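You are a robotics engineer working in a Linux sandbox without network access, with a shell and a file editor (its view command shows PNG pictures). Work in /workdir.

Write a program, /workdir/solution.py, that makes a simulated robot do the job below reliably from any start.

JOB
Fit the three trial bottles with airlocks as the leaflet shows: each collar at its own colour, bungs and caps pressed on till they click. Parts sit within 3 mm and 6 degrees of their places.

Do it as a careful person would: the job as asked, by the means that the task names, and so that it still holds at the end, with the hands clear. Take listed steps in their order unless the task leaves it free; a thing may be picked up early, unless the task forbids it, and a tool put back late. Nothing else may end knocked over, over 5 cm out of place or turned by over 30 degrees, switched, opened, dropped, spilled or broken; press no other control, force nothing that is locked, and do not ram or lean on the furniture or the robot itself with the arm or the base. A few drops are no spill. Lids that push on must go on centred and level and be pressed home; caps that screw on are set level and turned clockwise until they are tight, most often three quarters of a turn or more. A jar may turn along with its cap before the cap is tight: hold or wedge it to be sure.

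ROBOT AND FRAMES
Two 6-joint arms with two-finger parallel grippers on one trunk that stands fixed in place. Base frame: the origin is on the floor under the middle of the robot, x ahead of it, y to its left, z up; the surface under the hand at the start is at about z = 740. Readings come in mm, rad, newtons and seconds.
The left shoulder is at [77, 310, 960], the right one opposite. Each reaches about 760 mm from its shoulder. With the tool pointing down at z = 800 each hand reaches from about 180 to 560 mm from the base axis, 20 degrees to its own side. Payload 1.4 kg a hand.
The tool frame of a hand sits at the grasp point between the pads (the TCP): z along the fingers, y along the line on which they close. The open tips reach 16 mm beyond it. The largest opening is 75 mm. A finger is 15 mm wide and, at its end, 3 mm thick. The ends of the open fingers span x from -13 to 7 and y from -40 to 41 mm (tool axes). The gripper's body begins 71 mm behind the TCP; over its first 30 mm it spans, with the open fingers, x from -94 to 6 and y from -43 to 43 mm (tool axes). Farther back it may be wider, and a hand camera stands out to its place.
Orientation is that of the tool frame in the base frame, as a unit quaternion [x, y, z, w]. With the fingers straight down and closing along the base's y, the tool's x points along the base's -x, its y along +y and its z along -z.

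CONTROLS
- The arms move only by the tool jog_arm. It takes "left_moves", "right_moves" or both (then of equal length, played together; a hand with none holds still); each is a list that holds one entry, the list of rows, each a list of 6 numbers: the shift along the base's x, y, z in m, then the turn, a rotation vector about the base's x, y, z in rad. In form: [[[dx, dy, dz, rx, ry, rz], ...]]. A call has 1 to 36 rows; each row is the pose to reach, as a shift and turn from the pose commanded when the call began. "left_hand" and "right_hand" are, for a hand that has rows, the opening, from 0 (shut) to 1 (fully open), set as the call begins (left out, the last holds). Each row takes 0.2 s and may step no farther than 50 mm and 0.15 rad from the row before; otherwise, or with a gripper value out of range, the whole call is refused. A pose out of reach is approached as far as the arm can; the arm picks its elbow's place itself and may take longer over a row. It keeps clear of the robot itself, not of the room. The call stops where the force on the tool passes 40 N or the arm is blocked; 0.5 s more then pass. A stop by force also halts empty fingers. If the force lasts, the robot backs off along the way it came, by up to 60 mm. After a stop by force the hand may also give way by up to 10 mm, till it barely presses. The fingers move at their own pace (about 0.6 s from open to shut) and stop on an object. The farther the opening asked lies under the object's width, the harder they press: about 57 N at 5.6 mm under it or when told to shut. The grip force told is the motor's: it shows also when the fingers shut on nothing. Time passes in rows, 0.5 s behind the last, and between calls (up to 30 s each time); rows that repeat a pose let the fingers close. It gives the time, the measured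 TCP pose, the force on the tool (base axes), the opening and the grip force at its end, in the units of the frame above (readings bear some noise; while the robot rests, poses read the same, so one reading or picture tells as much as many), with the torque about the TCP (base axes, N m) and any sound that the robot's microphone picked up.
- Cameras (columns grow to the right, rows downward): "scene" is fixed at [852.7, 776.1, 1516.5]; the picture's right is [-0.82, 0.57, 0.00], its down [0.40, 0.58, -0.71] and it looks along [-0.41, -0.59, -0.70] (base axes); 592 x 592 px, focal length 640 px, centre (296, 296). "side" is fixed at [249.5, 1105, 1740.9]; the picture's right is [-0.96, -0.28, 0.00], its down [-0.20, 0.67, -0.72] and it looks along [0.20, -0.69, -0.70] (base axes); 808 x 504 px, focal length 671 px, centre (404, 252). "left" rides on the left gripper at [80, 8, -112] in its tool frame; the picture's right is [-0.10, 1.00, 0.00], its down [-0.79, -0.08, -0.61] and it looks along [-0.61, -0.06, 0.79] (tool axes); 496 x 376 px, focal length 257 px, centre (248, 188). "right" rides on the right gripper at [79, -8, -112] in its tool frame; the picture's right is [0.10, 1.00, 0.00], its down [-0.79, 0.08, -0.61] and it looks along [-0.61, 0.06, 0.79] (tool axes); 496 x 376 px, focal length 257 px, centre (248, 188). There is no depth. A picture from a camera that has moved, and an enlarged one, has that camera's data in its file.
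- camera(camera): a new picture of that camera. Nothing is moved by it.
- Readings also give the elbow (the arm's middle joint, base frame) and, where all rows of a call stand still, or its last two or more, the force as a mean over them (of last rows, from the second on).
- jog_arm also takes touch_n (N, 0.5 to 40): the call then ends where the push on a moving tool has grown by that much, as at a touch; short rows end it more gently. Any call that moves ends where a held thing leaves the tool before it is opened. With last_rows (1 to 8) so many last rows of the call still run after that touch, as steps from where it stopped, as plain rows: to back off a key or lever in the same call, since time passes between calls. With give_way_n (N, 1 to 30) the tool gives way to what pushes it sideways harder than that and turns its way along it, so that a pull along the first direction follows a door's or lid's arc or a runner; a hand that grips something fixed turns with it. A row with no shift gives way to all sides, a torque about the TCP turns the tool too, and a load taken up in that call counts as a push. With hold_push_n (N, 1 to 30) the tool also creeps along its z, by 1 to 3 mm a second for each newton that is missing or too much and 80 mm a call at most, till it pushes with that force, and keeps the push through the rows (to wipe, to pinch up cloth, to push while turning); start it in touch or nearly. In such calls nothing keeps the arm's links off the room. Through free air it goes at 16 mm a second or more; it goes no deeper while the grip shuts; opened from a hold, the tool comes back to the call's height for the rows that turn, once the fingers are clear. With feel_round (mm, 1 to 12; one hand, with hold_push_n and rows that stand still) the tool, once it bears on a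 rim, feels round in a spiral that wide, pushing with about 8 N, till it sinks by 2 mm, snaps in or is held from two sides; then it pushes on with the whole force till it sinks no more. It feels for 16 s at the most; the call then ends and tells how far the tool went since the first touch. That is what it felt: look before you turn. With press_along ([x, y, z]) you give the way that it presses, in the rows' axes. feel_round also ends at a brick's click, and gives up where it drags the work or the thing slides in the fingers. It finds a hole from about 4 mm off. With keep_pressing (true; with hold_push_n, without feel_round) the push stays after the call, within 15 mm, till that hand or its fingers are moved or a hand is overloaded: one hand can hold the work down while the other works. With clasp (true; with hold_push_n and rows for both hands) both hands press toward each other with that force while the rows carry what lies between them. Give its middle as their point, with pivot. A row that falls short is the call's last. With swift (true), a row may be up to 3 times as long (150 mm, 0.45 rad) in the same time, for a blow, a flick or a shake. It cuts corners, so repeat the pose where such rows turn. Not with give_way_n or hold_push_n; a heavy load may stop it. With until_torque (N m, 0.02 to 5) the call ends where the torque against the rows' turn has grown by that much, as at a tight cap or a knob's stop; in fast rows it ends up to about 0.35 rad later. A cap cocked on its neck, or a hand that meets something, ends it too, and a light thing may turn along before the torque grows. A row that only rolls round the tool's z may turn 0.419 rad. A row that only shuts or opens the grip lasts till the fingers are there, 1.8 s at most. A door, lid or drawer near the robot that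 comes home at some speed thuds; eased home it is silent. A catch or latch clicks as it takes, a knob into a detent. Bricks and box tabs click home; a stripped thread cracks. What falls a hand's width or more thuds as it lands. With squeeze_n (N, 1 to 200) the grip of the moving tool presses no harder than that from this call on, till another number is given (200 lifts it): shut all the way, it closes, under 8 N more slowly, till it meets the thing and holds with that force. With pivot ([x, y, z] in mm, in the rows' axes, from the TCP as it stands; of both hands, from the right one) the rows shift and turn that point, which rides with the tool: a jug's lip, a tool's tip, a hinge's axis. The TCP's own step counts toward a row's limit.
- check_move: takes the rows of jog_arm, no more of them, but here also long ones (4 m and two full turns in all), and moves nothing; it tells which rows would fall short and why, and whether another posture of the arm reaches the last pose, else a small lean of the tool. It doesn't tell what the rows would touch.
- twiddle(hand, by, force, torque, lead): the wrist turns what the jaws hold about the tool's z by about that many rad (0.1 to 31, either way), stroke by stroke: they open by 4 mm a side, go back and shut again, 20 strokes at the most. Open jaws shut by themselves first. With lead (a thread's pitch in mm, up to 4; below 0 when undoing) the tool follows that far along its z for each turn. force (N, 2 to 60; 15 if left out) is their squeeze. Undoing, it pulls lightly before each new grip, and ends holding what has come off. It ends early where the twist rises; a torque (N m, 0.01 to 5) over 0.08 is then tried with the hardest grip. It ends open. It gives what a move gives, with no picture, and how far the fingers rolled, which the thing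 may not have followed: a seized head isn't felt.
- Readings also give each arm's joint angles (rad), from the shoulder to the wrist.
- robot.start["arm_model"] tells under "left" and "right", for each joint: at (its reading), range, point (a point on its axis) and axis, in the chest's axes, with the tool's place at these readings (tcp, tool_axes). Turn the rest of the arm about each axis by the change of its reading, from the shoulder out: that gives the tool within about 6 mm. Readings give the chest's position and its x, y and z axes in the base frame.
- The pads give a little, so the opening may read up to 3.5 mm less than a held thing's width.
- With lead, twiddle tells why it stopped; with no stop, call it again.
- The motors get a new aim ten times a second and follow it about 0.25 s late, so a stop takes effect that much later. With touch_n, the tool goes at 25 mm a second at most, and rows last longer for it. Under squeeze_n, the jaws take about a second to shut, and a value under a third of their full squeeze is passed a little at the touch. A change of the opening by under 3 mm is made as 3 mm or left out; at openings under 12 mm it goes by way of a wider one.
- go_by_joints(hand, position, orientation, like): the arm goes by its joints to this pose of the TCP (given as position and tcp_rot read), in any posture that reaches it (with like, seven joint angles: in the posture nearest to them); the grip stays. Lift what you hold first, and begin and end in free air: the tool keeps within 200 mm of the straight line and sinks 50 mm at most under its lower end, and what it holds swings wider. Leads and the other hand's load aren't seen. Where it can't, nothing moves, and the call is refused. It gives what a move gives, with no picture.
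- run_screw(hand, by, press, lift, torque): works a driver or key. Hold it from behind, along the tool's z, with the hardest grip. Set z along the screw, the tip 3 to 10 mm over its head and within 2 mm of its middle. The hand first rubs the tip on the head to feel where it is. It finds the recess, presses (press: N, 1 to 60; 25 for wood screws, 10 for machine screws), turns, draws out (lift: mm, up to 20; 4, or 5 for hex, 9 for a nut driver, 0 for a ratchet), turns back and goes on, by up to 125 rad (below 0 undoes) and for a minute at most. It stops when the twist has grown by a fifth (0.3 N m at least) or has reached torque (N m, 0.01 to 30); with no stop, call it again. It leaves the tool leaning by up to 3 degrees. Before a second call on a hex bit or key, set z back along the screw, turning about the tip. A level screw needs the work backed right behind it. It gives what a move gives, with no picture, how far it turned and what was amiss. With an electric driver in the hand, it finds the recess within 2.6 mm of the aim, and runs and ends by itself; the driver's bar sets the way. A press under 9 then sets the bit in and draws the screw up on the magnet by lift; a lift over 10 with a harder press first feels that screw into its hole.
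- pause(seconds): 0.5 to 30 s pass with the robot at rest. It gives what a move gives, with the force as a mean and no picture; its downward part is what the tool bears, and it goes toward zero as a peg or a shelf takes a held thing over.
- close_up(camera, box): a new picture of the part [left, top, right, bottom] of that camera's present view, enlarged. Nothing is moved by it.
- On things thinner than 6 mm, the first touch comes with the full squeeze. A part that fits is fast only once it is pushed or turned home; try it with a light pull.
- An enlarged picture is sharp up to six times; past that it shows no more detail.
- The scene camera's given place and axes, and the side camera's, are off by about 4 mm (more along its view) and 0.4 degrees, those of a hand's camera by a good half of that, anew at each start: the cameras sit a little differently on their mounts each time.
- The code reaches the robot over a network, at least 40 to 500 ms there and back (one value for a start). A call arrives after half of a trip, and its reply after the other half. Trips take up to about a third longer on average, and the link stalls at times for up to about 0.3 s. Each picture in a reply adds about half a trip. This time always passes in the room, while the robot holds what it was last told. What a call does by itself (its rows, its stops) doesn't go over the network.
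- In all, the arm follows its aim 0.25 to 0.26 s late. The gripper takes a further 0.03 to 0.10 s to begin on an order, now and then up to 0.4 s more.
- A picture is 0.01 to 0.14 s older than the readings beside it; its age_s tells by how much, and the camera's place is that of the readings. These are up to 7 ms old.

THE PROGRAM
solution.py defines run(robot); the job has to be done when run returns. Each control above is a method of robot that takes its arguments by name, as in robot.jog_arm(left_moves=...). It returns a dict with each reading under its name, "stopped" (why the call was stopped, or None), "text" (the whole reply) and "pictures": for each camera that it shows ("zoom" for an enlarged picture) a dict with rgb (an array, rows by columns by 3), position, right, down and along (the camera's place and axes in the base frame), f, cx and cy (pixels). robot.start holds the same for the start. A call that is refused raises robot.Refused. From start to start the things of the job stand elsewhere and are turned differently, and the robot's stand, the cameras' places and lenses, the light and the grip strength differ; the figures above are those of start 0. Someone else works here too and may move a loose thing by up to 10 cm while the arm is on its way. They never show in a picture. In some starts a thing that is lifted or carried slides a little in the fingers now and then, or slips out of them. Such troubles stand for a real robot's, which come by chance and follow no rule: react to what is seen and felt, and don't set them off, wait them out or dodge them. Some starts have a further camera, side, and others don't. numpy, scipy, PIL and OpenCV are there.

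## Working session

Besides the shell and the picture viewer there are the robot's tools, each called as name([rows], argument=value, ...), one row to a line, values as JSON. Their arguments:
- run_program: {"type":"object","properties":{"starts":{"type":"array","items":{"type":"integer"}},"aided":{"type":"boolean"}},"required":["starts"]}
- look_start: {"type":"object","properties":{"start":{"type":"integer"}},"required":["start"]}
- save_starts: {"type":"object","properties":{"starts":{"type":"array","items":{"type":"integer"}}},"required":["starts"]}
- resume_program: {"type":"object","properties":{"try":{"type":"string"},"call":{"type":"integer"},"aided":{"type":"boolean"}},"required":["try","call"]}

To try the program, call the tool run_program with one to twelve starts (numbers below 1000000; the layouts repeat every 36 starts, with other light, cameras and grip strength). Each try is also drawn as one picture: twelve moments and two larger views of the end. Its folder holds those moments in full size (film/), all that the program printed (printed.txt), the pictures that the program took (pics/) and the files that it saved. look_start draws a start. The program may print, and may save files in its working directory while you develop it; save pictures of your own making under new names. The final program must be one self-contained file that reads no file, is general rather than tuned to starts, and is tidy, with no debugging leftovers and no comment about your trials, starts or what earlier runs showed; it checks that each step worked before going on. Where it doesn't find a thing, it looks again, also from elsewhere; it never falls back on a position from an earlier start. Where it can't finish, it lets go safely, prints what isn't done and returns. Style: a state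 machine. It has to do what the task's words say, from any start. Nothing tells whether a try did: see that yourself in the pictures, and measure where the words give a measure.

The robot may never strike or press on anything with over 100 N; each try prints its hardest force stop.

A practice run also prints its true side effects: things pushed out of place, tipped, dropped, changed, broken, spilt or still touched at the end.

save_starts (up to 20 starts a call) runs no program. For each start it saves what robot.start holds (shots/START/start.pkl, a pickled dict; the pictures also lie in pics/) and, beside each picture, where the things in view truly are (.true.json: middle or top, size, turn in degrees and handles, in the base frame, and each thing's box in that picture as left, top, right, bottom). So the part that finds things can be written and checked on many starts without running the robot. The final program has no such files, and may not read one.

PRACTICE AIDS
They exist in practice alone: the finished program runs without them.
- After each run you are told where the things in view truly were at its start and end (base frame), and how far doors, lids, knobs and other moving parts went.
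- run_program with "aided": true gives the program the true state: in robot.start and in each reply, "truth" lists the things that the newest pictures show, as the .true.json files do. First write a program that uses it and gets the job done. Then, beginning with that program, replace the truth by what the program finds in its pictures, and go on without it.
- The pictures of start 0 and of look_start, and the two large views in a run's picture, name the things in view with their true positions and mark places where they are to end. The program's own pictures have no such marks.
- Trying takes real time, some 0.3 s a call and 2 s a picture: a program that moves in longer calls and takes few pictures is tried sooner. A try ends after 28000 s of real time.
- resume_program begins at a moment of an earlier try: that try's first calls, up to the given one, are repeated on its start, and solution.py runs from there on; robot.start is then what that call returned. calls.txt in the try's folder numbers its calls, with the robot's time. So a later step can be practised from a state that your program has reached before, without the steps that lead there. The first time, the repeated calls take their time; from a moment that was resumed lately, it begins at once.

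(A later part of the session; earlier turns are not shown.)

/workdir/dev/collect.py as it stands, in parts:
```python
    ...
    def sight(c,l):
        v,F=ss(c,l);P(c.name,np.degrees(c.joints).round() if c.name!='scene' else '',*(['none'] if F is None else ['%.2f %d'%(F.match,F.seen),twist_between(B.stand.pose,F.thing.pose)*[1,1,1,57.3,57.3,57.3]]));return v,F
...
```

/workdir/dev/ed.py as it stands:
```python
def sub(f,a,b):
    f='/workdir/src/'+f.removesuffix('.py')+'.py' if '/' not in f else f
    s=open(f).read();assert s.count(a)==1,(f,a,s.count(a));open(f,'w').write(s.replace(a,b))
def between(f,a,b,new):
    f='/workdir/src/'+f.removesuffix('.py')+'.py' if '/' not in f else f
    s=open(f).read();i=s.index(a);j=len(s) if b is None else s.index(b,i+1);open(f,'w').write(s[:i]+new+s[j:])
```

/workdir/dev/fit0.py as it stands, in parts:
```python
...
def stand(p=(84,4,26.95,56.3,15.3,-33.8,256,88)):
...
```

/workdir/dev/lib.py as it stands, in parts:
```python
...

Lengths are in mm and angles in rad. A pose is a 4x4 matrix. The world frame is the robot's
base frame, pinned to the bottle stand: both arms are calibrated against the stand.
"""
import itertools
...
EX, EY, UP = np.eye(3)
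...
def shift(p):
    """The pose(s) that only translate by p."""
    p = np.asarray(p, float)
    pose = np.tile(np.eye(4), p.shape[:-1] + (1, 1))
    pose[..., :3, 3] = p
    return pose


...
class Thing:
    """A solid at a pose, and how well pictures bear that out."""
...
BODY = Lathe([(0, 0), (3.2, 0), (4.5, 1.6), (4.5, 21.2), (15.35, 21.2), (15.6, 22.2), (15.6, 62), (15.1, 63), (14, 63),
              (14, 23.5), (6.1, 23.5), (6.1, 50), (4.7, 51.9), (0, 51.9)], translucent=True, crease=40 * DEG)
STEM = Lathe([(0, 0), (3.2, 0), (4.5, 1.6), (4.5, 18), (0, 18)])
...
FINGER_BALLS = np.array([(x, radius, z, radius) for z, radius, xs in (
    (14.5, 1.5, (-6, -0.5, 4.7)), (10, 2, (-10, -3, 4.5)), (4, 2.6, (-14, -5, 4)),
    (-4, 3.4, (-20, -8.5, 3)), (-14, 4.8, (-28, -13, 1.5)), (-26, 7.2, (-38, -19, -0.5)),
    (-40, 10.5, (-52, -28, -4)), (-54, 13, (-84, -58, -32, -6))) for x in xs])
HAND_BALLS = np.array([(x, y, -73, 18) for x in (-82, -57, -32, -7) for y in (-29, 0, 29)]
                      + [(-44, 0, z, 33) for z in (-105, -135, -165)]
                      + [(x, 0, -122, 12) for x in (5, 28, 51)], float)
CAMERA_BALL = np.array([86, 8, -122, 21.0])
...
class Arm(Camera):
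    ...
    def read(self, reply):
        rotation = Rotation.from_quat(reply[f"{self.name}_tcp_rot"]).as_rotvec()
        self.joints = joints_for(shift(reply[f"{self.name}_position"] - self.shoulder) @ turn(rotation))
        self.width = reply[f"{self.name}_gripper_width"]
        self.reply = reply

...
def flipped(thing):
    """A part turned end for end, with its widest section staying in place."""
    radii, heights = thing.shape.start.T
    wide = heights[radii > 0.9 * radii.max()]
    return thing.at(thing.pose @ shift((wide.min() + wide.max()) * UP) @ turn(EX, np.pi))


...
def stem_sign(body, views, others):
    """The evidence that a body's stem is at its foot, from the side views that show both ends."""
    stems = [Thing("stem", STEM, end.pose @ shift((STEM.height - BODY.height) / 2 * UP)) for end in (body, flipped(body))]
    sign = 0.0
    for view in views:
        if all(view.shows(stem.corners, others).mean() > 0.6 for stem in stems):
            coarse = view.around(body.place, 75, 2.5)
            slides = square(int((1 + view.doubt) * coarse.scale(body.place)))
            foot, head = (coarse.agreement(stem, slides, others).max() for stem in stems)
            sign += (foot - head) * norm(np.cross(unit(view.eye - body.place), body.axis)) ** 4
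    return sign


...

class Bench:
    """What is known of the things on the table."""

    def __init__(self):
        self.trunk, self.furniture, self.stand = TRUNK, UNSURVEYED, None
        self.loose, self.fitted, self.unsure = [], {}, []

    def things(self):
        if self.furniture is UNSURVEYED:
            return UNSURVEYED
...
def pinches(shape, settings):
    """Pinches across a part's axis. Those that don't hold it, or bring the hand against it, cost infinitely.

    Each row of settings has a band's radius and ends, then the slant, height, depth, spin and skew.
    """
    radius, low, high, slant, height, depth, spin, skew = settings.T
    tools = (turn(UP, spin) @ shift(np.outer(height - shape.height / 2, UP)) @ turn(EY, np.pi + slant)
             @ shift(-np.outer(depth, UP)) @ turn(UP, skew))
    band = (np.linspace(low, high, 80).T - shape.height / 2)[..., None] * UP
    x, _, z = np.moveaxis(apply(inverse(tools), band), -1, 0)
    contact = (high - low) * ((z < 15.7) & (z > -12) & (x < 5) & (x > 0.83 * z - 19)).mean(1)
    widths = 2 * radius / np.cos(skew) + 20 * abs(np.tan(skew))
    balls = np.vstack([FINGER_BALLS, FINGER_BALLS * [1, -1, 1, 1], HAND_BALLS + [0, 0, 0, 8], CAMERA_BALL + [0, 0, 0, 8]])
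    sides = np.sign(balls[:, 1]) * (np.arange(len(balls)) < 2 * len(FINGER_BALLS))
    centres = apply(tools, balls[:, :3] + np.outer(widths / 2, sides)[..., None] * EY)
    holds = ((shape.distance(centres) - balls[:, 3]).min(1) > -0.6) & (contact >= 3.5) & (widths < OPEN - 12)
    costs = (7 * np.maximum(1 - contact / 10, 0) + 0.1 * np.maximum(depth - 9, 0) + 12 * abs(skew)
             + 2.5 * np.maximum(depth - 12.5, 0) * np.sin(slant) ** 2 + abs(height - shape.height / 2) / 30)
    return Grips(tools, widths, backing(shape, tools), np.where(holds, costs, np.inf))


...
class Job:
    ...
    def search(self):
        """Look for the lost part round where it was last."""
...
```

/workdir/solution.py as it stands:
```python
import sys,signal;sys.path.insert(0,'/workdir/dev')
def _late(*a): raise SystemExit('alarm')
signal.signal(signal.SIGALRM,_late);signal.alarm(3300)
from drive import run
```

```bash
cd /workdir; cat src/60_planning.py src/70_rig.py; cat dev/build.py
```

```text
# ---------------------------------------------------------------------------------------------
# Planning: viewpoints, paths, grasps and routes
# ---------------------------------------------------------------------------------------------

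JOINT_LEVERS = np.array([450, 420, 330, 230, 170, 110])
SIGHT = turn(EY, -14 * DEG)
RANDOM = np.random.default_rng(0)


def travel(start, end):
    """A measure in mm of how far the arm moves between two sets of joint angles."""
    return norm((end - start) * JOINT_LEVERS)


def own_gap(centres, radii):
    """The room between a hand and its own upper arm, given the arm's balls."""
    upper = -len(UPPER_ARM_BALLS)
    hand = slice(2 * len(FINGER_BALLS), upper - len(FOREARM_BALLS) - len(WRIST_BALLS))
    apart = norm(centres[..., hand, None, :] - centres[..., None, upper:, :])
    return (apart - radii[hand, None] - radii[upper:]).min((-2, -1))


class Space:
    """The free space of an arm among obstacles, with its fingers as they are and what it holds."""

    def __init__(self, arm, obstacles):
        self.arm, self.obstacles, held = arm, obstacles, arm.held
        self.load = np.zeros((0, 3)) if held is None else apply(held.pose, held.shape.surface(9))

    def gaps(self, joints, enough=30.0):
        centres, radii = self.arm.balls(joints, self.arm.width)
        moving, own = -len(UPPER_ARM_BALLS), own_gap(centres, radii)
        centres = np.concatenate([centres[:, :moving], apply(self.arm.pose(joints), self.load)], -2)
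        radii = np.r_[radii[:moving], np.ones(len(self.load))]
        return np.minimum(clearance(centres, radii, self.obstacles, enough), own + 5)

    def free(self, start, end, margin):
        """Whether the straight way keeps the margin, or near a tighter end about as much as it."""
        length = travel(start, end)
        far = np.linspace(0, length, int(length / 14) + 3)
        gaps = self.gaps(start + far[:, None] / max(length, 1e-6) * (end - start))
        needed = np.minimum(gaps[0] + 0.15 * far, gaps[-1] + 0.15 * (length - far)) - 1
        return (gaps >= np.minimum(needed, margin)).all()

    def detours(self, ends, count):
        """Clear waypoints: above and behind the ends, and at random round about them."""
        poses = self.arm.pose(ends)
        raised = [shift(up * UP) @ poses @ shift(-back * UP)
                  for up, back in ((50, 0), (110, 0), (180, 0), (0, 60), (60, 60), (130, 80))]
        joints, room = self.arm.solve(np.concatenate(raised))
        mixed = ends[0] + RANDOM.uniform(-0.1, 1.1, (count, 6)) * (ends[1] - ends[0])
        mixed += RANDOM.normal([0, -0.35, 0, 0.2, 0, 0], [0.25, 0.25, 0.35, 0.35, 0.25, 0.3], (count, 6))
        joints = np.vstack([joints[room > 0], mixed[self.arm.solve(self.arm.pose(mixed))[1] > 0.03]])
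        return joints[self.gaps(joints) > 22]

    def path(self, start, end, margin):
        """The corners of a short free way, or None."""
        if self.free(start, end, margin):
            return [end]
        for count in (30, 120):
            nodes = np.vstack([start, end, self.detours(np.array([start, end]), count)])
            lengths, checked = travel(nodes[:, None], nodes) + 60, set()
            for _ in range(150):
                total, before = dijkstra(lengths, indices=1, return_predecessors=True)
                if not np.isfinite(total[0]):
                    break
                way = [0]
                while way[-1] != 1:
                    way.append(before[way[-1]])
                for a, b in zip(way, way[1:]):
                    if (a, b) not in checked and not self.free(nodes[a], nodes[b], margin):
                        lengths[a, b] = lengths[b, a] = np.inf
                        break
                    checked.add((a, b))
                else:
                    return list(nodes[way[1:]])
        return None

    def viewpoints(self, points, distances, slants, past=12.0):
        """Clear postures that have these points before the camera: joints, share shown, slant.

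        What stands within `past` of a point isn't counted as hiding it.
        """
        headings, rolls = np.arange(16) * np.pi / 8, np.arange(12) * np.pi / 6
        distance, slant, heading, roll = np.reshape(np.meshgrid(distances, slants, headings, rolls), (4, -1))
        sights = (leaning(points.mean(0), heading, np.pi - slant) @ turn(UP, roll)
                  @ shift(-distance[:, None] * UP))
        joints, room = self.arm.solve(sights @ inverse(shift(self.arm.mount[:3, 3]) @ SIGHT))
        usable = np.flatnonzero(room > 0.05)
        usable = usable[self.gaps(joints[usable]) > 22]
        cameras = self.arm.pose(joints[usable]) @ self.arm.mount
        local = apply(inverse(cameras), points)
        across, down = np.moveaxis(local[..., :2] / local[..., 2:], -1, 0)
        shown = (abs(across) < 0.93) & (abs(down) < 0.7) & (local[..., 2] > 0)
        shown &= (down < -0.15) | (abs(across) > 0.5 + 0.6 * down)
        rays = cameras[:, None, :3, 3] - points
        rays = points + past * unit(rays) + np.linspace(0, 0.6, 16)[:, None, None, None] * rays
        solid = [thing for thing in self.obstacles if thing.kind not in ("unknown", "table")]
        shown &= (clearance(rays[..., None, :], 0, solid, 1.0) > 0).all(0)
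        return joints[usable], shown.mean(1), slant[usable]
# ---------------------------------------------------------------------------------------------
# The two arms and the scene camera, working together
# ---------------------------------------------------------------------------------------------

class Rig:
    """Moves the arms about among the things on the bench, and takes pictures of them."""

    def __init__(self, robot, bench):
        self.bench = bench
        self.arms = [Arm(robot, "left"), Arm(robot, "right")]
        self.scene, self.watcher = Camera(robot, "scene"), None

    def other(self, arm):
        return self.arms[arm is self.arms[0]]

    def space(self, arm):
        return Space(arm, self.bench.obstacles() + [self.other(arm).bulk()])

    def move(self, arm, joints):
        """Take an arm to these joint angles by a free way."""
        for _ in range(2):
            space = self.space(arm)
            way = space.path(arm.joints, joints, 20) or space.path(arm.joints, joints, 9)
            if way is None:
                raise Hitch(f"the {arm.name} arm has no free way")
            if arm.go(way):
                return
        raise Hitch(f"the {arm.name} arm was stopped on its way")

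    def bring(self, arm, pose):
        """Take an arm's tool to a pose by a free way, with the other arm parked."""
        self.park(self.other(arm))
        self.move(arm, arm.solve(pose)[0])

    def withdraw(self, arm):
        """Draw a hand away from whatever it is near, by the straight way that gains most room."""
        space, pose = self.space(arm), arm.pose()
        if space.gaps(arm.joints[None])[0] < 15 or arm.adrift:
            back = -pose[:3, 2]
            ways = np.array([shift(np.outer((10, 25, 40), way)) @ pose for way in (back, UP, unit(back + UP))])
            joints, room = arm.solve(ways)
            merits = [space.gaps(way).sum() for way in joints] - 1000 * (room.min(1) < 0)
            arm.glide(ways[merits.argmax(), -1], 8)

    def lower(self, arm):
        """Lower a hand till it, or what it holds, is about to touch something."""
        poses = shift(-np.arange(0, 450, 3)[:, None] * UP) @ arm.pose()
        free = np.cumprod(self.space(arm).gaps(arm.solve(poses)[0]) > 1)
        arm.glide(poses[max(free.sum() - 1, 0)], 8)

    def park(self, arm):
        home = np.array([arm.side * 1.0, -0.2, 1.75, 1.2, 0, 0])
        self.watcher = None
        if travel(arm.joints, home) > 30:
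            self.move(arm, home)

    def screens(self, camera):
        """The parts of the robot that may stand before a camera."""
        return (self.bench.trunk + [arm.bulk() for arm in self.arms if arm is not camera]
                + [finger for arm in self.arms for finger in arm.fingers()])

    def shoot(self, camera, points=None, border=0.0):
        """A view of these points (or the whole picture); None if they are out of its sight."""
        window = None if points is None else camera.window(points, border)
        if window is None and points is not None:
            return None
        view = camera.take(window)
        view.doubt, view.screens = 4.0 if camera is self.scene else 4.5, self.screens(camera)
        return view

    def views(self, arm, points, border):
        """A hand's view of these points, which sets the frame, and those of other cameras that see them."""
        own = self.shoot(arm, points, border)
        if own is None:
            raise Hitch(f"the work is out of the {arm.name} hand's sight")
        own.doubt = 0.05
        cameras = [camera for camera in (self.watcher,) if camera not in (None, arm)]
        if self.scene.present().shows(points, self.screens(self.scene)).mean() > (0.6 if cameras else 0.2):
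            cameras.append(self.scene)
        others = [self.shoot(camera, points, border + 6) for camera in cameras]
        return [own] + [view for view in others if view is not None]

    def watch(self, arm, points):
        """Bring the other hand to where it sees these points across this hand's line of sight."""
        watcher, sight = self.other(arm), unit(points.mean(0) - arm.present().eye)
        backed = arm.bulk(arm.solve(arm.pose() @ shift(-50 * UP))[0])
        space = Space(watcher, self.bench.obstacles() + [arm.bulk(), backed])
        joints, shown, _ = space.viewpoints(points, (190, 240, 300, 380), np.array([35, 50, 62, 74, 84]) * DEG, 42)
        rays = points.mean(0) - (watcher.pose(joints) @ watcher.mount)[:, :3, 3]
        lever = np.cross(unit(rays), sight)[:, 2] if abs(sight[2]) < 0.8 else norm(np.cross(unit(rays), sight))
        merits = 2 * shown + 1.5 * abs(lever) - norm(rays) / 600 - travel(watcher.joints, joints) / 4000
        merits += space.gaps(joints, 45.0) / 60
        for best in np.argsort(-merits)[:3]:
            way = self.space(watcher).path(watcher.joints, joints[best], 25)
            if shown[best] > 0.5 and way is not None and watcher.go(way):
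                self.watcher = watcher
                return

    def sight_stand(self, camera, lean):
        """Fit the stand in a new picture, sought afresh if the camera may lean; or (None, None)."""
        stand = self.bench.stand
        view = self.shoot(camera, stand.corners, 15 + 450 * lean)
        if view is None:
            return None, None
        view.doubt = 0.01
        return view, find_stand(view, None if lean else stand, lean)

    def pin_stand(self):
        """Find the stand, in the scene picture or else from a hand, and pin the world to it."""
        tries = [(self.scene, None)] + [(arm, x) for x in (380, 520) for arm in self.arms]
        for camera, x in tries:
            if x is not None:
                self.face(camera, grid((x - 100, x + 100), (50, 300), [TABLE_TOP]))
            view = self.shoot(camera)
            seen = find_stand(view, None, 0 if x is None else 6 * DEG)
            if seen is not None:
                self.bench.stand = on_table(seen.thing, view)
                return
            if x is not None:
                self.park(camera)
        raise Hitch("the stand was not found")

    def calibrate_scene(self):
        view, seen = self.sight_stand(self.scene, 0.0)
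        if seen is not None:
            self.scene.learn(view, seen, self.bench.stand)

    def calibrate(self, arm):
        """Learn an arm's errors by looking at the stand from postures far apart."""
        joints, shown, _ = self.space(arm).viewpoints(
            self.bench.stand.corners * [1, 1, 0] + (TABLE_TOP + 32) * UP,
            (250, 330, 410, 500), np.array([10, 25, 40, 52, 62]) * DEG)
        usable, merit = shown >= min(0.5, shown.max()), 8 * shown - travel(arm.joints, joints) / 300
        nearest = np.full(len(joints), np.inf)
        for _ in range(11):
            chosen = joints[merit.argmax()]
            nearest = np.minimum(nearest, norm((joints - chosen) * [1, 1, 1, 1, 1.3, 0.6]))
            merit = nearest * (usable + 0.01)
            try:
                self.move(arm, chosen)
            except Hitch:
                continue
            if arm.mount is arm.told_mount and not arm.check_mount():
                continue
            known = len(arm.sightings)
            view, seen = self.sight_stand(arm, (6 if known == 0 else 3 if known < 3 else 0) * DEG)
            if seen is not None:
                arm.learn(view, seen, self.bench.stand)
            if len(arm.sightings) >= 7:
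                break
        if len(arm.sightings) < 3:
            raise Hitch(f"the {arm.name} hand could not see the stand")

    def face(self, arm, points, distances=(340, 400, 460, 540), anew=False):
        """Bring a hand's camera to where it shows these points best: from above, or anew from any side."""
        joints, shown, slant = self.space(arm).viewpoints(points, distances, np.array([5, 15, 25, 35, 45]) * DEG)
        if not len(joints):
            raise Hitch(f"the {arm.name} hand has no place to look from")
        sides = unit((arm.pose(joints) @ arm.mount)[:, :3, 3] - points.mean(0))
        liked = 0.6 * anew * turn(UP, RANDOM.uniform(0, 2 * np.pi))[:3, 0]
        self.move(arm, joints[np.argmax(shown - 0.35 * slant + sides @ liked - travel(arm.joints, joints) / 8000)])

    def sweep(self, arm, anew):
        """Pictures of an arm's side of the table, strip by strip."""
        middle, views = (470 if arm.side > 0 else -110) - anew * arm.side * RANDOM.uniform(0, 110), []
        for x in (290, 470, 650):
            tiles = [grid((x - 90, x + 90), (y - 95, y + 95), [TABLE_TOP + 45])
                     for y in middle + np.array([-190, 0, 190])]
            try:
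                self.face(arm, np.vstack(tiles), anew=anew)
            except Hitch:
                continue
            views += [self.shoot(arm, tile, 20) for tile in tiles] + [self.shoot(arm)]
        self.park(arm)
        return [view for view in views if view is not None]

    def overview(self):
        """Pictures of the table from the scene camera."""
        views = [self.shoot(self.scene, grid((x - 140, x + 140), (y - 180, y + 180), [TABLE_TOP + 20]))
                 for x in (330, 600) for y in (-160, 190, 540)] + [self.shoot(self.scene)]
        return [view for view in views if view is not None]
import glob,sys
def source(): return '\n\n'.join(open(f).read().rstrip('\n')+'\n' for f in sorted(glob.glob('/workdir/src/[0-9]*.py')))
def load():
    s=source();open('/workdir/dev/lib.py','w').write(s)
if __name__=='__main__':
    load()
    if len(sys.argv)>1: open('/workdir/solution.py','w').write(source())
```

```bash
cd /workdir/dev; cat > e.py <<'X'
from ed import *
sub('55_bench','class Bench:\n','''# ---------------------------------------------------------------------------------------------
# The bench: where things are, and what is done
# ---------------------------------------------------------------------------------------------

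class Bench:
''')
sub('60_planning','# Planning: viewpoints, paths, grasps and routes','# Paths and viewpoints')
s=open('/workdir/src/65_grasping.py').read()
if not s.startswith('# ---'):
    open('/workdir/src/65_grasping.py','w').write('''# ---------------------------------------------------------------------------------------------
# Grips, and the routes that parts take to their seats
# ---------------------------------------------------------------------------------------------

'''+s)
X
python3 e.py; python3 build.py; awk 'length>120{print FILENAME": "FNR": "length}' ../src/*.py; python3 -m pyflakes lib.py 2>&1 | head; python3 - <<'X'
import ast,re,collections
s=open('/workdir/dev/lib.py').read();t=ast.parse(s)
names=collections.Counter(re.findall(r'[A-Za-z_]\w*',s))
for n in ast.walk(t):
    if isinstance(n,(ast.FunctionDef,ast.ClassDef)) and names[n.name]<2: print('unused',n.name)
    if isinstance(n,ast.Name) and isinstance(n.ctx,ast.Store) and names[n.id]<2: print('unused var',n.id)
    if isinstance(n,ast.Attribute) and isinstance(n.ctx,ast.Store) and names[n.attr]<2: print('unused attr',n.attr)
    if isinstance(n,ast.alias) and names[n.asname or n.name.split('.')[0]]<2: print('unused import',n.name)
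    if isinstance(n,ast.FunctionDef):
        body=' '.join(ast.unparse(b) for b in n.body)
        for a in n.args.args:
            if a.arg!='self' and not re.search(r'\b%s\b'%a.arg,body): print('unused arg',n.name,a.arg)
        st={x.id for x in ast.walk(n) if isinstance(x,ast.Name) and isinstance(x.ctx,ast.Store)}
        ld={x.id for x in ast.walk(n) if isinstance(x,ast.Name) and isinstance(x.ctx,ast.Load)}
        for v in st-ld-{'_'}: print('unused local',n.name,v)
print([l for l in s.split('\n') if re.search(r'\b(start \d|run \d|trial run|TODO|debug|earlier)\b',l)])
print([l.strip() for l in s.split('\n') if re.search(r'\bwhile\b.*:$',l)])
X
ls ../runs/042_start55/film | head -40; head -c 600 ../runs/042_start55/calls.txt
```

```text
../src/50_finding.py: 210: 122
../src/65_grasping.py: 45: 122
python3.13: No module named pyflakes
unused arg edges eye
unused __getitem__
[]
['while len(chosen) < count and room.max() > without.shape.radius + 12:', 'while way[-1] != 1:']
00_0s.png
01_46s.png
02_103s.png
03_146s.png
04_243s.png
05_344s.png
06_525s.png
07_740s.png
08_963s.png
09_1135s.png
10_1325s.png
11_1540s.png
1 2.9 s jog_arm
2 6.0 s jog_arm
3 6.2 s camera
4 9.8 s close_up
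5 13.4 s jog_arm
6 13.7 s camera
7 14.2 s close_up
8 26.5 s jog_arm
9 27.5 s jog_arm
10 27.8 s close_up
11 39.0 s jog_arm
12 39.4 s close_up
13 46.2 s jog_arm
14 46.5 s close_up
15 53.7 s jog_arm
16 54.0 s close_up
17 57.0 s jog_arm
18 57.3 s close_up
19 60.9 s jog_arm
20 61.2 s close_up
21 68.1 s jog_arm
22 72.3 s jog_arm
23 72.6 s camera
24 73.0 s close_up
25 84.2 s jog_arm
26 86.4 s jog_arm
27 86.7 s close_up
28 97.1 s jog_arm
29 97.4 s close_up
30 103.0 s jog_arm
31 103.3 s close_up
32 110.3 s jog_arm
33 110.6 s close_up
34 11
```

```bash
cd /workdir/dev; cat > e.py <<'X'
from ed import *
sub('50_finding','''    stems = [Thing("stem", STEM, end.pose @ shift((STEM.height - BODY.height) / 2 * UP)) for end in (body, flipped(body))]
''','''    down = shift((STEM.height - BODY.height) / 2 * UP)
    stems = [Thing("stem", STEM, end.pose @ down) for end in (body, flipped(body))]
''')
sub('65_grasping','''    balls = np.vstack([FINGER_BALLS, FINGER_BALLS * [1, -1, 1, 1], HAND_BALLS + [0, 0, 0, 8], CAMERA_BALL + [0, 0, 0, 8]])
''','''    balls = np.vstack([FINGER_BALLS, FINGER_BALLS * [1, -1, 1, 1], np.vstack([HAND_BALLS, CAMERA_BALL]) + [0, 0, 0, 8]])
''')
sub('00_head','''Lengths are in mm and angles in rad. A pose is a 4x4 matrix. The world frame is the robot's
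base frame, pinned to the bottle stand: both arms are calibrated against the stand.
''','''Things are found by colour, and placed by fitting their shapes to the edges in the pictures. Each
part is carried to its seat, by way of a rest if it needs a new grip, and guided in by sight.
The state machine is the class Job, at the end.

Lengths are in mm and angles in rad. A pose is a 4x4 matrix. The world frame is the robot's
base frame, pinned to the bottle stand: both arms are calibrated against the stand.
''')
X
python3 e.py; python3 build.py x; awk 'length>120{print FILENAME": "FNR": "length}' ../src/*.py; cd ..; python3 -c "import solution; print(solution.run)"; rm -rf __pycache__; grep -n "open(\|pickle\|import " solution.py; cp solution.py tmp/v43.py; df -h /workdir | tail -1; du -sh runs
```

```text
<function run at 0x7fc1cf3d32e0>
10:import itertools
11:from dataclasses import dataclass
12:from functools import cache, cached_property
14:import cv2
15:import numpy as np
16:from numpy.lib.stride_tricks import sliding_window_view
17:from scipy.linalg import block_diag
18:from scipy.optimize import least_squares
19:from scipy.sparse.csgraph import dijkstra
20:from scipy.spatial import ConvexHull, KDTree
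21:from scipy.spatial.distance import cdist
22:from scipy.spatial.transform import Rotation
/dev/vda        252G   39G   43G  48% /
36G	runs
```

run_program(starts=[72,79,86,91,100,107], aided=false)

```text
start 72: the program ran to its end; ended at 1507 s after 778 calls; force stops 0; side effects: none; picture: runs/043_start72/film.png
truly, at the start (base frame, mm): trial bottle stand middle [524.0, 170.0, 755.0], turned -30.0 degrees; amber bottle middle [606.0, 539.0, 800.0], turned -34.0 degrees; red collar middle [528.0, 461.0, 755.0], turned -32.0 degrees; airlock body middle [661.0, -193.0, 771.0], turned 138.0 degrees; airlock bell middle [534.0, -158.0, 763.0], turned 35.0 degrees; amber bottle middle [622.0, 440.0, 800.0], turned -164.0 degrees; yellow collar middle [530.0, 361.0, 755.0], turned -175.0 degrees; airlock body middle [629.0, -77.0, 771.0], turned 98.0 degrees; airlock bell middle [496.0, -207.0, 763.0], turned -63.0 degrees; amber bottle middle [632.0, 346.0, 800.0], turned -5.0 degrees; green collar middle [498.0, 537.0, 755.0], turned -88.0 degrees; airlock body middle [437.0, -117.0, 781.0], turned -131.0 degrees; airlock bell middle [652.0, 8.0, 753.0], turned 117.0 degrees; bung middle [347.0, 552.0, 756.0], turned 90.0 degrees; airlock cap middle [432.0, -26.0, 755.0], turned -120.0 degrees; bung middle [361.0, 394.0, 754.0], turned -95.0 degrees
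truly, at the end (base frame, mm): trial bottle stand middle [524.0, 170.0, 755.0], turned -30.0 degrees; amber bottle middle [527.0, 174.0, 800.0], turned -79.0 degrees; red collar middle [455.0, 215.0, 835.0], turned -47.0 degrees; airlock body middle [453.0, 215.0, 872.0], turned 153.0 degrees; airlock bell middle [453.0, 216.0, 882.0], turned 91.0 degrees; amber bottle middle [600.0, 132.0, 800.0], turned 165.0 degrees; yellow collar middle [527.0, 173.0, 835.0], turned 47.0 degrees; airlock body middle [600.0, 132.0, 872.0], turned 130.0 degrees; airlock bell middle [600.0, 131.0, 882.0], turned -34.0 degrees; amber bottle middle [454.0, 215.0, 800.0], turned -20.0 degrees; green collar middle [599.0, 132.0, 835.0], turned -45.0 degrees; airlock body middle [527.0, 174.0, 872.0], turned -102.0 degrees; airlock bell middle [528.0, 174.0, 882.0], turned 117.0 degrees; bung middle [600.0, 132.0, 850.0], turned 138.0 degrees; airlock cap middle [453.0, 215.0, 901.0], turned -89.0 degrees; bung middle [527.0, 174.0, 850.0], turned 134.0 degrees
Trying again: the bell sits badly in the grip.

start 79: the program ran to its end; ended at 1570 s after 980 calls; force stops 0; side effects: trial lock2 on the floor; picture: runs/043_start79/film.png
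truly, at the start (base frame, mm): trial bottle stand middle [473.0, 154.0, 755.0], turned -78.0 degrees; amber bottle middle [613.0, 531.0, 800.0], turned -95.0 degrees; red collar middle [532.0, 464.0, 755.0], turned -4.0 degrees; airlock body middle [515.0, -179.0, 781.0], turned -145.0 degrees; airlock bell middle [449.0, -17.0, 763.0], turned 164.0 degrees; amber bottle middle [648.0, 450.0, 800.0], turned 104.0 degrees; yellow collar middle [514.0, 377.0, 755.0], turned -95.0 degrees; airlock body middle [667.0, -225.0, 771.0], turned 88.0 degrees; airlock bell middle [445.0, -129.0, 763.0], turned 156.0 degrees; amber bottle middle [623.0, 341.0, 800.0], turned -140.0 degrees; green collar middle [541.0, 551.0, 755.0], turned -126.0 degrees; airlock body middle [677.0, -178.0, 771.0], turned 177.0 degrees; airlock bell middle [654.0, -31.0, 753.0], turned -172.0 degrees; bung middle [429.0, 536.0, 763.0], turned 90.0 degrees; airlock cap middle [359.0, -55.0, 745.0], turned -34.0 degrees; bung middle [442.0, 464.0, 763.0], turned -95.0 degrees
truly, at the end (base frame, mm): trial bottle stand middle [473.0, 154.0, 755.0], turned -78.0 degrees; amber bottle middle [478.0, 154.0, 800.0], turned -128.0 degrees; red collar middle [462.0, 237.0, 835.0], turned -22.0 degrees; airlock body middle [495.0, 73.0, 872.0], turned -119.0 degrees; airlock bell middle [449.0, -17.0, 763.0], turned 164.0 degrees; amber bottle middle [460.0, 238.0, 800.0], turned 70.0 degrees; yellow collar middle [478.0, 154.0, 835.0], turned -113.0 degrees; airlock body middle [478.0, 154.0, 872.0], turned 86.0 degrees; airlock bell middle [445.0, -129.0, 763.0], turned 156.0 degrees; amber bottle middle [495.0, 72.0, 800.0], turned -175.0 degrees; green collar middle [496.0, 72.0, 835.0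], turned -171.0 degrees; airlock body middle [448.0, 217.0, 16.0], turned 86.0 degrees; airlock bell middle [654.0, -31.0, 753.0], turned -172.0 degrees; bung middle [460.0, 238.0, 850.0], turned 40.0 degrees; airlock cap middle [359.0, -55.0, 745.0], turned -34.0 degrees; bung middle [478.0, 154.0, 850.0], turned -126.0 degrees
Trying again: the body is not in its seat.
Trying again: the body is not where it was.
Trying again: the body is not where it was.
Trying again: no body was found.
Trying again: the body is not where it was.
Trying again: the body is not where it was.
Trying again: the body is not in the grip.
Trying again: the body is not in the grip.
Trying again: the fingers did not get round the body.
Not done: the body at the red label.
Not done: the bell at the red label.
Not done: the bell at the yellow label.
Not done: the bell at the green label.
Not done: the cap at the red label.
Not done: the cap at the yellow label.
Not done: the cap at the green label.

start 86: the program ran to its end; ended at 1782 s after 857 calls; force stops 0; side effects: none; picture: runs/043_start86/film.png
truly, at the start (base frame, mm): trial bottle stand middle [490.0, 206.0, 755.0], turned -77.0 degrees; amber bottle middle [511.0, 589.0, 800.0], turned 162.0 degrees; red collar middle [412.0, 511.0, 755.0], turned -93.0 degrees; airlock body middle [421.0, 3.0, 781.0], turned -160.0 degrees; airlock bell middle [387.0, -172.0, 763.0], turned 161.0 degrees; amber bottle middle [497.0, 508.0, 800.0], turned -93.0 degrees; yellow collar middle [401.0, 401.0, 755.0], turned 111.0 degrees; airlock body middle [320.0, -194.0, 771.0], turned 23.0 degrees; airlock bell middle [566.0, -138.0, 753.0], turned -101.0 degrees; amber bottle middle [588.0, 422.0, 765.0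], turned -95.0 degrees; green collar middle [420.0, 578.0, 755.0], turned -8.0 degrees; airlock body middle [258.0, -18.0, 771.0], turned -58.0 degrees; airlock bell middle [480.0, -189.0, 750.0], turned -173.0 degrees; bung middle [247.0, 592.0, 752.0], turned -111.0 degrees; airlock cap middle [319.0, -51.0, 755.0], turned 21.0 degrees; bung middle [307.0, 538.0, 762.0], turned 121.0 degrees
truly, at the end (base frame, mm): trial bottle stand middle [490.0, 206.0, 755.0], turned -77.0 degrees; amber bottle middle [513.0, 126.0, 800.0], turned 113.0 degrees; red collar middle [477.0, 290.0, 835.0], turned -125.0 degrees; airlock body middle [476.0, 289.0, 872.0], turned -136.0 degrees; airlock bell middle [514.0, 126.0, 882.0], turned -171.0 degrees; amber bottle middle [477.0, 290.0, 800.0], turned -109.0 degrees; yellow collar middle [496.0, 207.0, 835.0], turned 77.0 degrees; airlock body middle [513.0, 126.0, 872.0], turned 2.0 degrees; airlock bell middle [477.0, 288.0, 882.0], turned -29.0 degrees; amber bottle middle [495.0, 207.0, 800.0], turned -6.0 degrees; green collar middle [513.0, 126.0, 835.0], turned -71.0 degrees; airlock body middle [496.0, 206.0, 872.0], turned -156.0 degrees; airlock bell middle [497.0, 206.0, 882.0], turned -45.0 degrees; bung middle [477.0, 290.0, 850.0], turned -174.0 degrees; airlock cap middle [496.0, 206.0, 901.0], turned 64.0 degrees; bung middle [495.0, 207.0, 850.0], turned 59.0 degrees
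Trying again: the bottle is not where it was.
Trying again: the body would not go in.
Trying again: the body is not where it was.

start 91: the program ran to its end; ended at 1316 s after 795 calls; force stops 0; side effects: none; picture: runs/043_start91/film.png
truly, at the start (base frame, mm): trial bottle stand middle [415.0, 107.0, 755.0], turned 162.0 degrees; amber bottle middle [553.0, 435.0, 800.0], turned -81.0 degrees; red collar middle [424.0, 352.0, 755.0], turned -141.0 degrees; airlock body middle [636.0, -163.0, 756.0], turned 136.0 degrees; airlock bell middle [421.0, -68.0, 763.0], turned -117.0 degrees; amber bottle middle [503.0, 351.0, 800.0], turned -88.0 degrees; yellow collar middle [418.0, 268.0, 755.0], turned 38.0 degrees; airlock body middle [332.0, -100.0, 781.0], turned 120.0 degrees; airlock bell middle [577.0, -154.0, 753.0], turned 12.0 degrees; amber bottle middle [502.0, 273.0, 800.0], turned -100.0 degrees; green collar middle [410.0, 434.0, 755.0], turned 141.0 degrees; airlock body middle [572.0, -294.0, 756.0], turned -128.0 degrees; airlock bell middle [378.0, -139.0, 763.0], turned -4.0 degrees; bung middle [344.0, 559.0, 753.0], turned 74.0 degrees; airlock cap middle [258.0, -141.0, 745.0], turned 133.0 degrees; bung middle [247.0, 406.0, 752.0], turned -65.0 degrees
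truly, at the end (base frame, mm): trial bottle stand middle [415.0, 107.0, 755.0], turned 162.0 degrees; amber bottle middle [494.0, 77.0, 800.0], turned -130.0 degrees; red collar middle [495.0, 78.0, 835.0], turned 171.0 degrees; airlock body middle [414.0, 104.0, 872.0], turned 153.0 degrees; airlock bell middle [335.0, 129.0, 882.0], turned -105.0 degrees; amber bottle middle [334.0, 130.0, 800.0], turned -137.0 degrees; yellow collar middle [414.0, 104.0, 835.0], turned 111.0 degrees; airlock body middle [334.0, 129.0, 872.0], turned 149.0 degrees; airlock bell middle [495.0, 78.0, 882.0], turned -22.0 degrees; amber bottle middle [414.0, 104.0, 800.0], turned -134.0 degrees; green collar middle [333.0, 130.0, 835.0], turned 139.0 degrees; airlock body middle [493.0, 78.0, 872.0], turned -154.0 degrees; airlock bell middle [413.0, 105.0, 882.0], turned 11.0 degrees; bung middle [494.0, 77.0, 850.0], turned 12.0 degrees; airlock cap middle [334.0, 129.0, 901.0], turned -110.0 degrees; bung middle [414.0, 104.0, 850.0], turned -172.0 degrees
Trying again: the bung is not in the grip.

start 100: the program ran to its end; ended at 1349 s after 722 calls; force stops 0; side effects: none; picture: runs/043_start100/film.png
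truly, at the start (base frame, mm): trial bottle stand middle [481.0, 199.0, 755.0], turned 21.0 degrees; amber bottle middle [582.0, 608.0, 800.0], turned 67.0 degrees; red collar middle [483.0, 524.0, 755.0], turned -55.0 degrees; airlock body middle [449.0, 83.0, 755.0], turned -103.0 degrees; airlock bell middle [572.0, -16.0, 763.0], turned 61.0 degrees; amber bottle middle [661.0, 511.0, 765.0], turned 90.0 degrees; yellow collar middle [461.0, 433.0, 755.0], turned -88.0 degrees; airlock body middle [314.0, -112.0, 771.0], turned -110.0 degrees; airlock bell middle [491.0, -72.0, 763.0], turned -98.0 degrees; amber bottle middle [560.0, 414.0, 800.0], turned -166.0 degrees; green collar middle [457.0, 593.0, 755.0], turned -88.0 degrees; airlock body middle [293.0, 62.0, 771.0], turned 28.0 degrees; airlock bell middle [620.0, -3.0, 753.0], turned 46.0 degrees; bung middle [346.0, 618.0, 762.0], turned -161.0 degrees; airlock cap middle [412.0, 2.0, 755.0], turned -163.0 degrees; bung middle [405.0, 533.0, 762.0], turned -3.0 degrees
truly, at the end (base frame, mm): trial bottle stand middle [481.0, 199.0, 755.0], turned 21.0 degrees; amber bottle middle [401.0, 172.0, 800.0], turned -3.0 degrees; red collar middle [401.0, 172.0, 835.0], turned -110.0 degrees; airlock body middle [558.0, 232.0, 872.0], turned 30.0 degrees; airlock bell middle [479.0, 202.0, 882.0], turned 56.0 degrees; amber bottle middle [480.0, 203.0, 800.0], turned 12.0 degrees; yellow collar middle [480.0, 203.0, 835.0], turned 141.0 degrees; airlock body middle [401.0, 172.0, 872.0], turned -74.0 degrees; airlock bell middle [558.0, 233.0, 882.0], turned -110.0 degrees; amber bottle middle [558.0, 233.0, 800.0], turned 168.0 degrees; green collar middle [558.0, 233.0, 835.0], turned -129.0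 degrees; airlock body middle [480.0, 203.0, 872.0], turned 64.0 degrees; airlock bell middle [401.0, 172.0, 882.0], turned 82.0 degrees; bung middle [558.0, 233.0, 850.0], turned 63.0 degrees; airlock cap middle [401.0, 172.0, 901.0], turned -157.0 degrees; bung middle [401.0, 172.0, 850.0], turned -57.0 degrees
Trying again: the bung is not where it was.

start 107: the program ran to its end; ended at 1286 s after 745 calls; force stops 0; side effects: none; picture: runs/043_start107/film.png
truly, at the start (base frame, mm): trial bottle stand middle [360.0, 199.0, 755.0], turned 166.0 degrees; amber bottle middle [557.0, 531.0, 766.0], turned 82.0 degrees; red collar middle [331.0, 498.0, 755.0], turned -102.0 degrees; airlock body middle [539.0, 7.0, 755.0], turned -102.0 degrees; airlock bell middle [353.0, 5.0, 763.0], turned -90.0 degrees; amber bottle middle [414.0, 480.0, 800.0], turned -102.0 degrees; yellow collar middle [314.0, 420.0, 755.0], turned -102.0 degrees; airlock body middle [504.0, -89.0, 771.0], turned 89.0 degrees; airlock bell middle [512.0, -162.0, 750.0], turned -93.0 degrees; amber bottle middle [469.0, 370.0, 793.0], turned -91.0 degrees; green collar middle [414.0, 574.0, 755.0], turned 81.0 degrees; airlock body middle [284.0, 21.0, 781.0], turned 23.0 degrees; airlock bell middle [374.0, -165.0, 763.0], turned 53.0 degrees; bung middle [222.0, 616.0, 752.0], turned -137.0 degrees; airlock cap middle [190.0, -6.0, 745.0], turned 133.0 degrees; bung middle [229.0, 549.0, 762.0], turned -46.0 degrees
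truly, at the end (base frame, mm): trial bottle stand middle [360.0, 199.0, 755.0], turned 166.0 degrees; amber bottle middle [278.0, 216.0, 800.0], turned -65.0 degrees; red collar middle [442.0, 175.0, 835.0], turned -177.0 degrees; airlock body middle [278.0, 217.0, 872.0], turned 140.0 degrees; airlock bell middle [359.0, 195.0, 882.0], turned -58.0 degrees; amber bottle middle [360.0, 195.0, 800.0], turned -145.0 degrees; yellow collar middle [362.0, 195.0, 835.0], turned -174.0 degrees; airlock body middle [441.0, 175.0, 872.0], turned 121.0 degrees; airlock bell middle [279.0, 217.0, 882.0], turned -26.0 degrees; amber bottle middle [441.0, 175.0, 800.0], turned -108.0 degrees; green collar middle [277.0, 217.0, 836.0], turned 23.0 degrees; airlock body middle [360.0, 195.0, 872.0], turned 54.0 degrees; airlock bell middle [440.0, 175.0, 882.0], turned 102.0 degrees; bung middle [360.0, 195.0, 850.0], turned 134.0 degrees; airlock cap middle [441.0, 175.0, 901.0], turned -123.0 degrees; bung middle [278.0, 216.0, 850.0], turned -134.0 degrees
```

View /workdir/runs/043_start79/film.png

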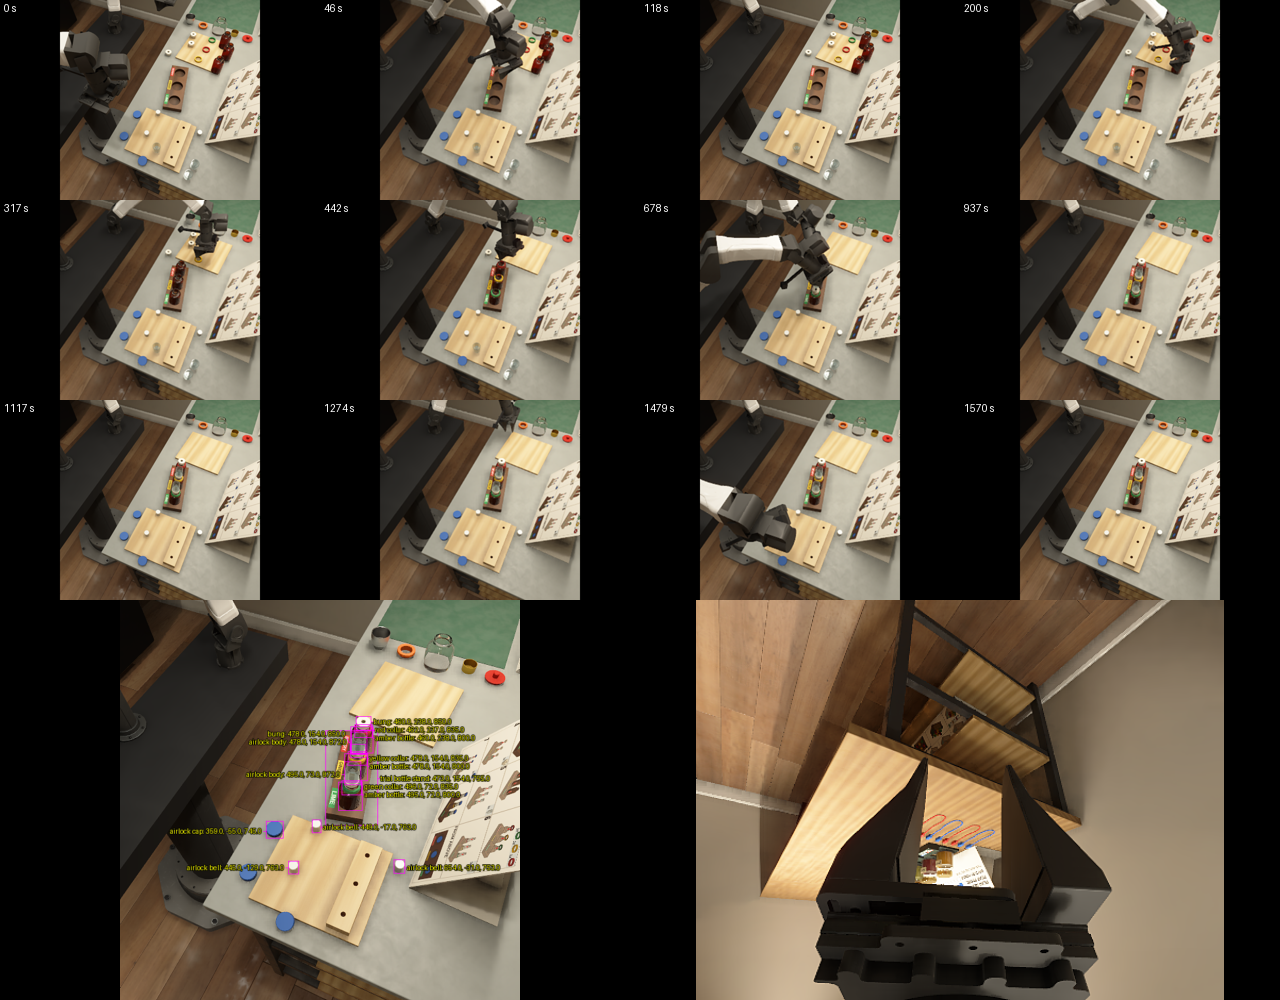

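```bash
cd /workdir/runs/043_start79; ls pics | wc -l; ls pics | sed -n '1,6p;400,412p'; awk 'NR>380 && NR<560{printf "%s:%s:%s ",$1,$2,substr($4,1,3)}' calls.txt; ls
```

```text
1136
000_left.json
000_left.png
000_right.json
000_right.png
000_scene.json
000_scene.png
438_zoom.png
440_zoom.json
440_zoom.png
441_zoom.json
441_zoom.png
443_zoom.json
443_zoom.png
444_zoom.json
444_zoom.png
446_zoom.json
446_zoom.png
447_zoom.json
447_zoom.png
381:615.1:jog 382:616.5:jog 383:621.3:jog 384:625.4:jog 385:625.5:clo 386:625.7:clo 387:629.2:jog 388:630.1:jog 389:631.1:jog 390:633.5:jog 391:634.4:jog 392:636.9:jog 393:638.9:jog 394:638.9:clo 395:641.7:jog 396:643.9:jog 397:648.0:jog 398:648.1:clo 399:648.3:clo 400:651.9:jog 401:652.0:clo 402:652.1:clo 403:654.8:jog 404:654.9:clo 405:655.0:clo 406:657.4:jog 407:657.6:clo 408:657.7:clo 409:660.6:jog 410:662.6:jog 411:662.7:clo 412:662.9:clo 413:665.8:jog 414:665.9:clo 415:666.0:clo 416:668.6:jog 417:668.6:clo 418:668.8:clo 419:672.0:jog 420:674.0:jog 421:674.0:clo 422:674.2:clo 423:677.9:jog 424:678.0:clo 425:678.1:clo 426:681.5:jog 427:681.6:clo 428:681.8:clo 429:684.4:jog 430:684.5:clo 431:684.7:clo 432:687.5:jog 433:689.5:jog 434:689.5:clo 435:689.7:clo 436:692.6:jog 437:692.7:clo 438:692.8:clo 439:695.1:jog 440:695.2:clo 441:695.4:clo 442:697.5:jog 443:698.5:jog 444:701.1:jog 445:701.2:clo 446:701.3:clo 447:701.4:clo 448:704.1:jog 449:708.1:jog 450:711.1:jog 451:711.2:clo 452:711.4:clo 453:714.9:jog 454:715.9:jog 455:716.9:jog 456:719.4:jog 457:720.1:jog 458:722.5:jog 459:724.5:jog 460:724.5:clo 461:730.5:jog 462:732.7:jog 463:736.8:jog 464:736.9:clo 465:737.1:clo 466:741.2:jog 467:741.3:clo 468:741.4:clo 469:744.8:jog 470:744.9:clo 471:745.0:clo 472:748.5:jog 473:748.5:clo 474:748.7:clo 475:750.6:jog 476:752.0:jog 477:755.2:jog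 478:755.4:clo 479:755.5:clo 480:755.6:clo 481:758.6:jog 482:762.6:jog 483:767.7:jog 484:767.8:clo 485:767.9:clo 486:771.2:jog 487:772.2:jog 488:773.2:jog 489:775.0:jog 490:775.8:jog 491:777.4:jog 492:779.4:jog 493:779.5:clo 494:784.7:jog 495:786.9:jog 496:791.0:jog 497:791.1:clo 498:791.2:clo 499:791.3:clo 500:795.4:jog 501:795.5:clo 502:795.7:clo 503:795.8:clo 504:800.5:jog 505:803.1:jog 506:803.2:clo 507:803.4:clo 508:803.5:clo 509:808.2:jog 510:808.3:clo 511:808.4:clo 512:808.6:clo 513:814.8:jog 514:814.9:clo 515:815.1:clo 516:815.2:clo 517:818.6:jog 518:818.7:clo 519:818.8:clo 520:822.3:jog 521:824.9:jog 522:825.0:clo 523:825.1:clo 524:830.4:jog 525:830.4:clo 526:830.6:clo 527:835.9:jog 528:836.0:clo 529:836.2:clo 530:836.3:clo 531:842.0:jog 532:842.1:clo 533:842.3:clo 534:842.4:clo 535:845.7:jog 536:845.7:clo 537:845.9:clo 538:849.7:jog 539:849.8:clo 540:849.9:clo 541:852.1:jog 542:853.1:jog 543:855.8:jog 544:855.9:clo 545:856.0:clo 546:856.1:clo 547:859.0:jog 548:859.1:clo 549:859.2:clo 550:859.4:clo 551:861.9:jog 552:868.7:jog 553:868.8:clo 554:869.0:clo 555:869.1:clo 556:869.2:clo 557:869.4:cam 558:873.8:jog 559:873.9:clo calls.txt
film
film.png
pics
printed.txt
solution.py
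```

```bash
cd /workdir/dev; cat > p.py <<'X'
import sys,glob,cv2,numpy as np
run=sys.argv[1];ims=[]
for c in sys.argv[2:]:
    f=glob.glob('/workdir/runs/%s/pics/%03d_*.png'%(run,int(c)))[0]
    im=cv2.imread(f);im=cv2.resize(im,(420,318),interpolation=cv2.INTER_AREA);cv2.putText(im,c,(5,20),0,0.7,(0,255,0),2);ims.append(im)
while len(ims)%4: ims.append(0*ims[0])
cv2.imwrite('/workdir/tmp/m.jpg',np.vstack([np.hstack(ims[i:i+4]) for i in range(0,len(ims),4)]),[1,88])
X
python3 p.py 043_start79 484 493 497 498 501 502 506 507 510 511 514 515 518 519 522 523
```

```text
Traceback (most recent call last):
  File "/workdir/dev/p.py", line 4, in <module>
    f=glob.glob('/workdir/runs/%s/pics/%03d_*.png'%(run,int(c)))[0]
      ~~~~~~~~~~~~~~~~~~~~~~~~~~~~~~~~~~~~~~~~~~~~~~~~~~~~~~~~~~^^^
IndexError: list index out of range
```

View /workdir/tmp/m.jpg

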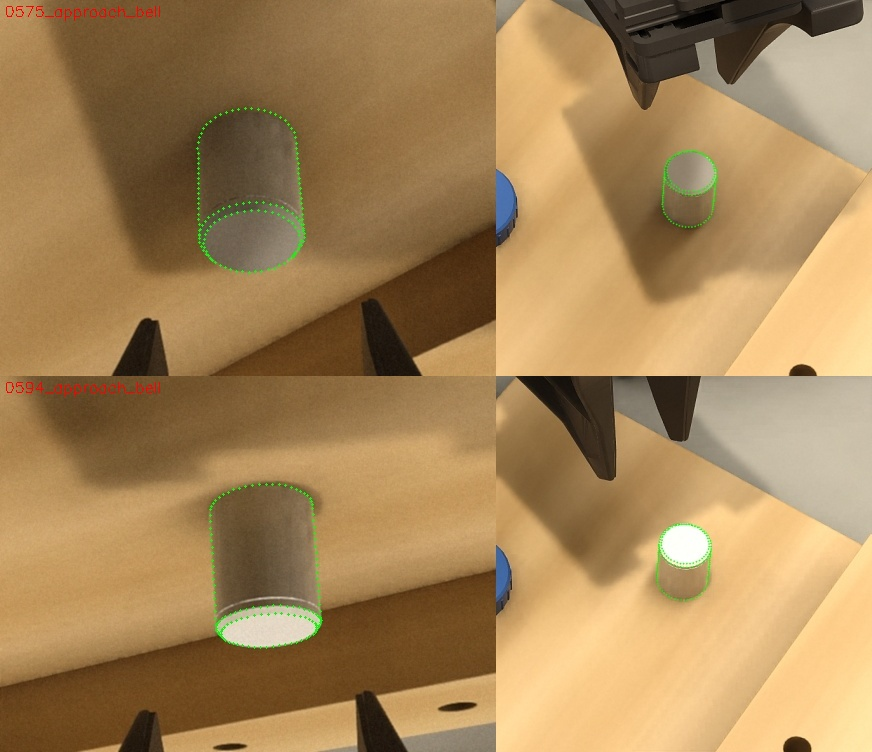

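```bash
cd /workdir/runs/043_start79; ls pics | grep png | sed 's/.png//' | sort -n | awk -F_ '$1>470 && $1<570' | tr '\n' ' '
```

```text
471_zoom 474_zoom 475_zoom 477_zoom 478_zoom 480_zoom 481_zoom 485_zoom 486_zoom 487_zoom 491_zoom 492_zoom 501_zoom 505_zoom 506_zoom 508_zoom 509_zoom 511_zoom 512_zoom 514_zoom 515_zoom 520_zoom 521_zoom 522_zoom 526_zoom 527_zoom 535_zoom 539_zoom 540_zoom 541_zoom 544_zoom 545_zoom 546_zoom 549_zoom 550_zoom 551_zoom 553_zoom 554_zoom 555_zoom 557_zoom 558_zoom 559_zoom 561_zoom 562_zoom 565_zoom 566_zoom 568_zoom 569_zoom 
```

```bash
cd /workdir/dev; cat > p.py <<'X'
import sys,glob,cv2,numpy as np
run=sys.argv[1];ims=[];d='/workdir/runs/%s/'%run
calls=[int(l.split()[0]) for l in open(d+'calls.txt') if l.split()[-1] in('camera','close_up')]
files=sorted((f for f in glob.glob(d+'pics/*.png') if '/000_' not in f),key=lambda f:int(f.split('/')[-1].split('_')[0]))
if len(calls)!=len(files): print('mismatch',len(calls),len(files))
M=dict(zip(calls,files))
for c in sys.argv[2:]:
    im=cv2.imread(M[int(c)]);im=cv2.resize(im,(420,318),interpolation=cv2.INTER_AREA);cv2.putText(im,c,(5,20),0,0.7,(0,255,0),2);ims.append(im)
while len(ims)%4: ims.append(0*ims[0])
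cv2.imwrite('/workdir/tmp/m.jpg',np.vstack([np.hstack(ims[i:i+4]) for i in range(0,len(ims),4)]),[1,88])
X
python3 p.py 043_start79 484 493 497 498 501 502 506 507 510 511 514 515 518 519 522 523
```

```text
(no output)
```

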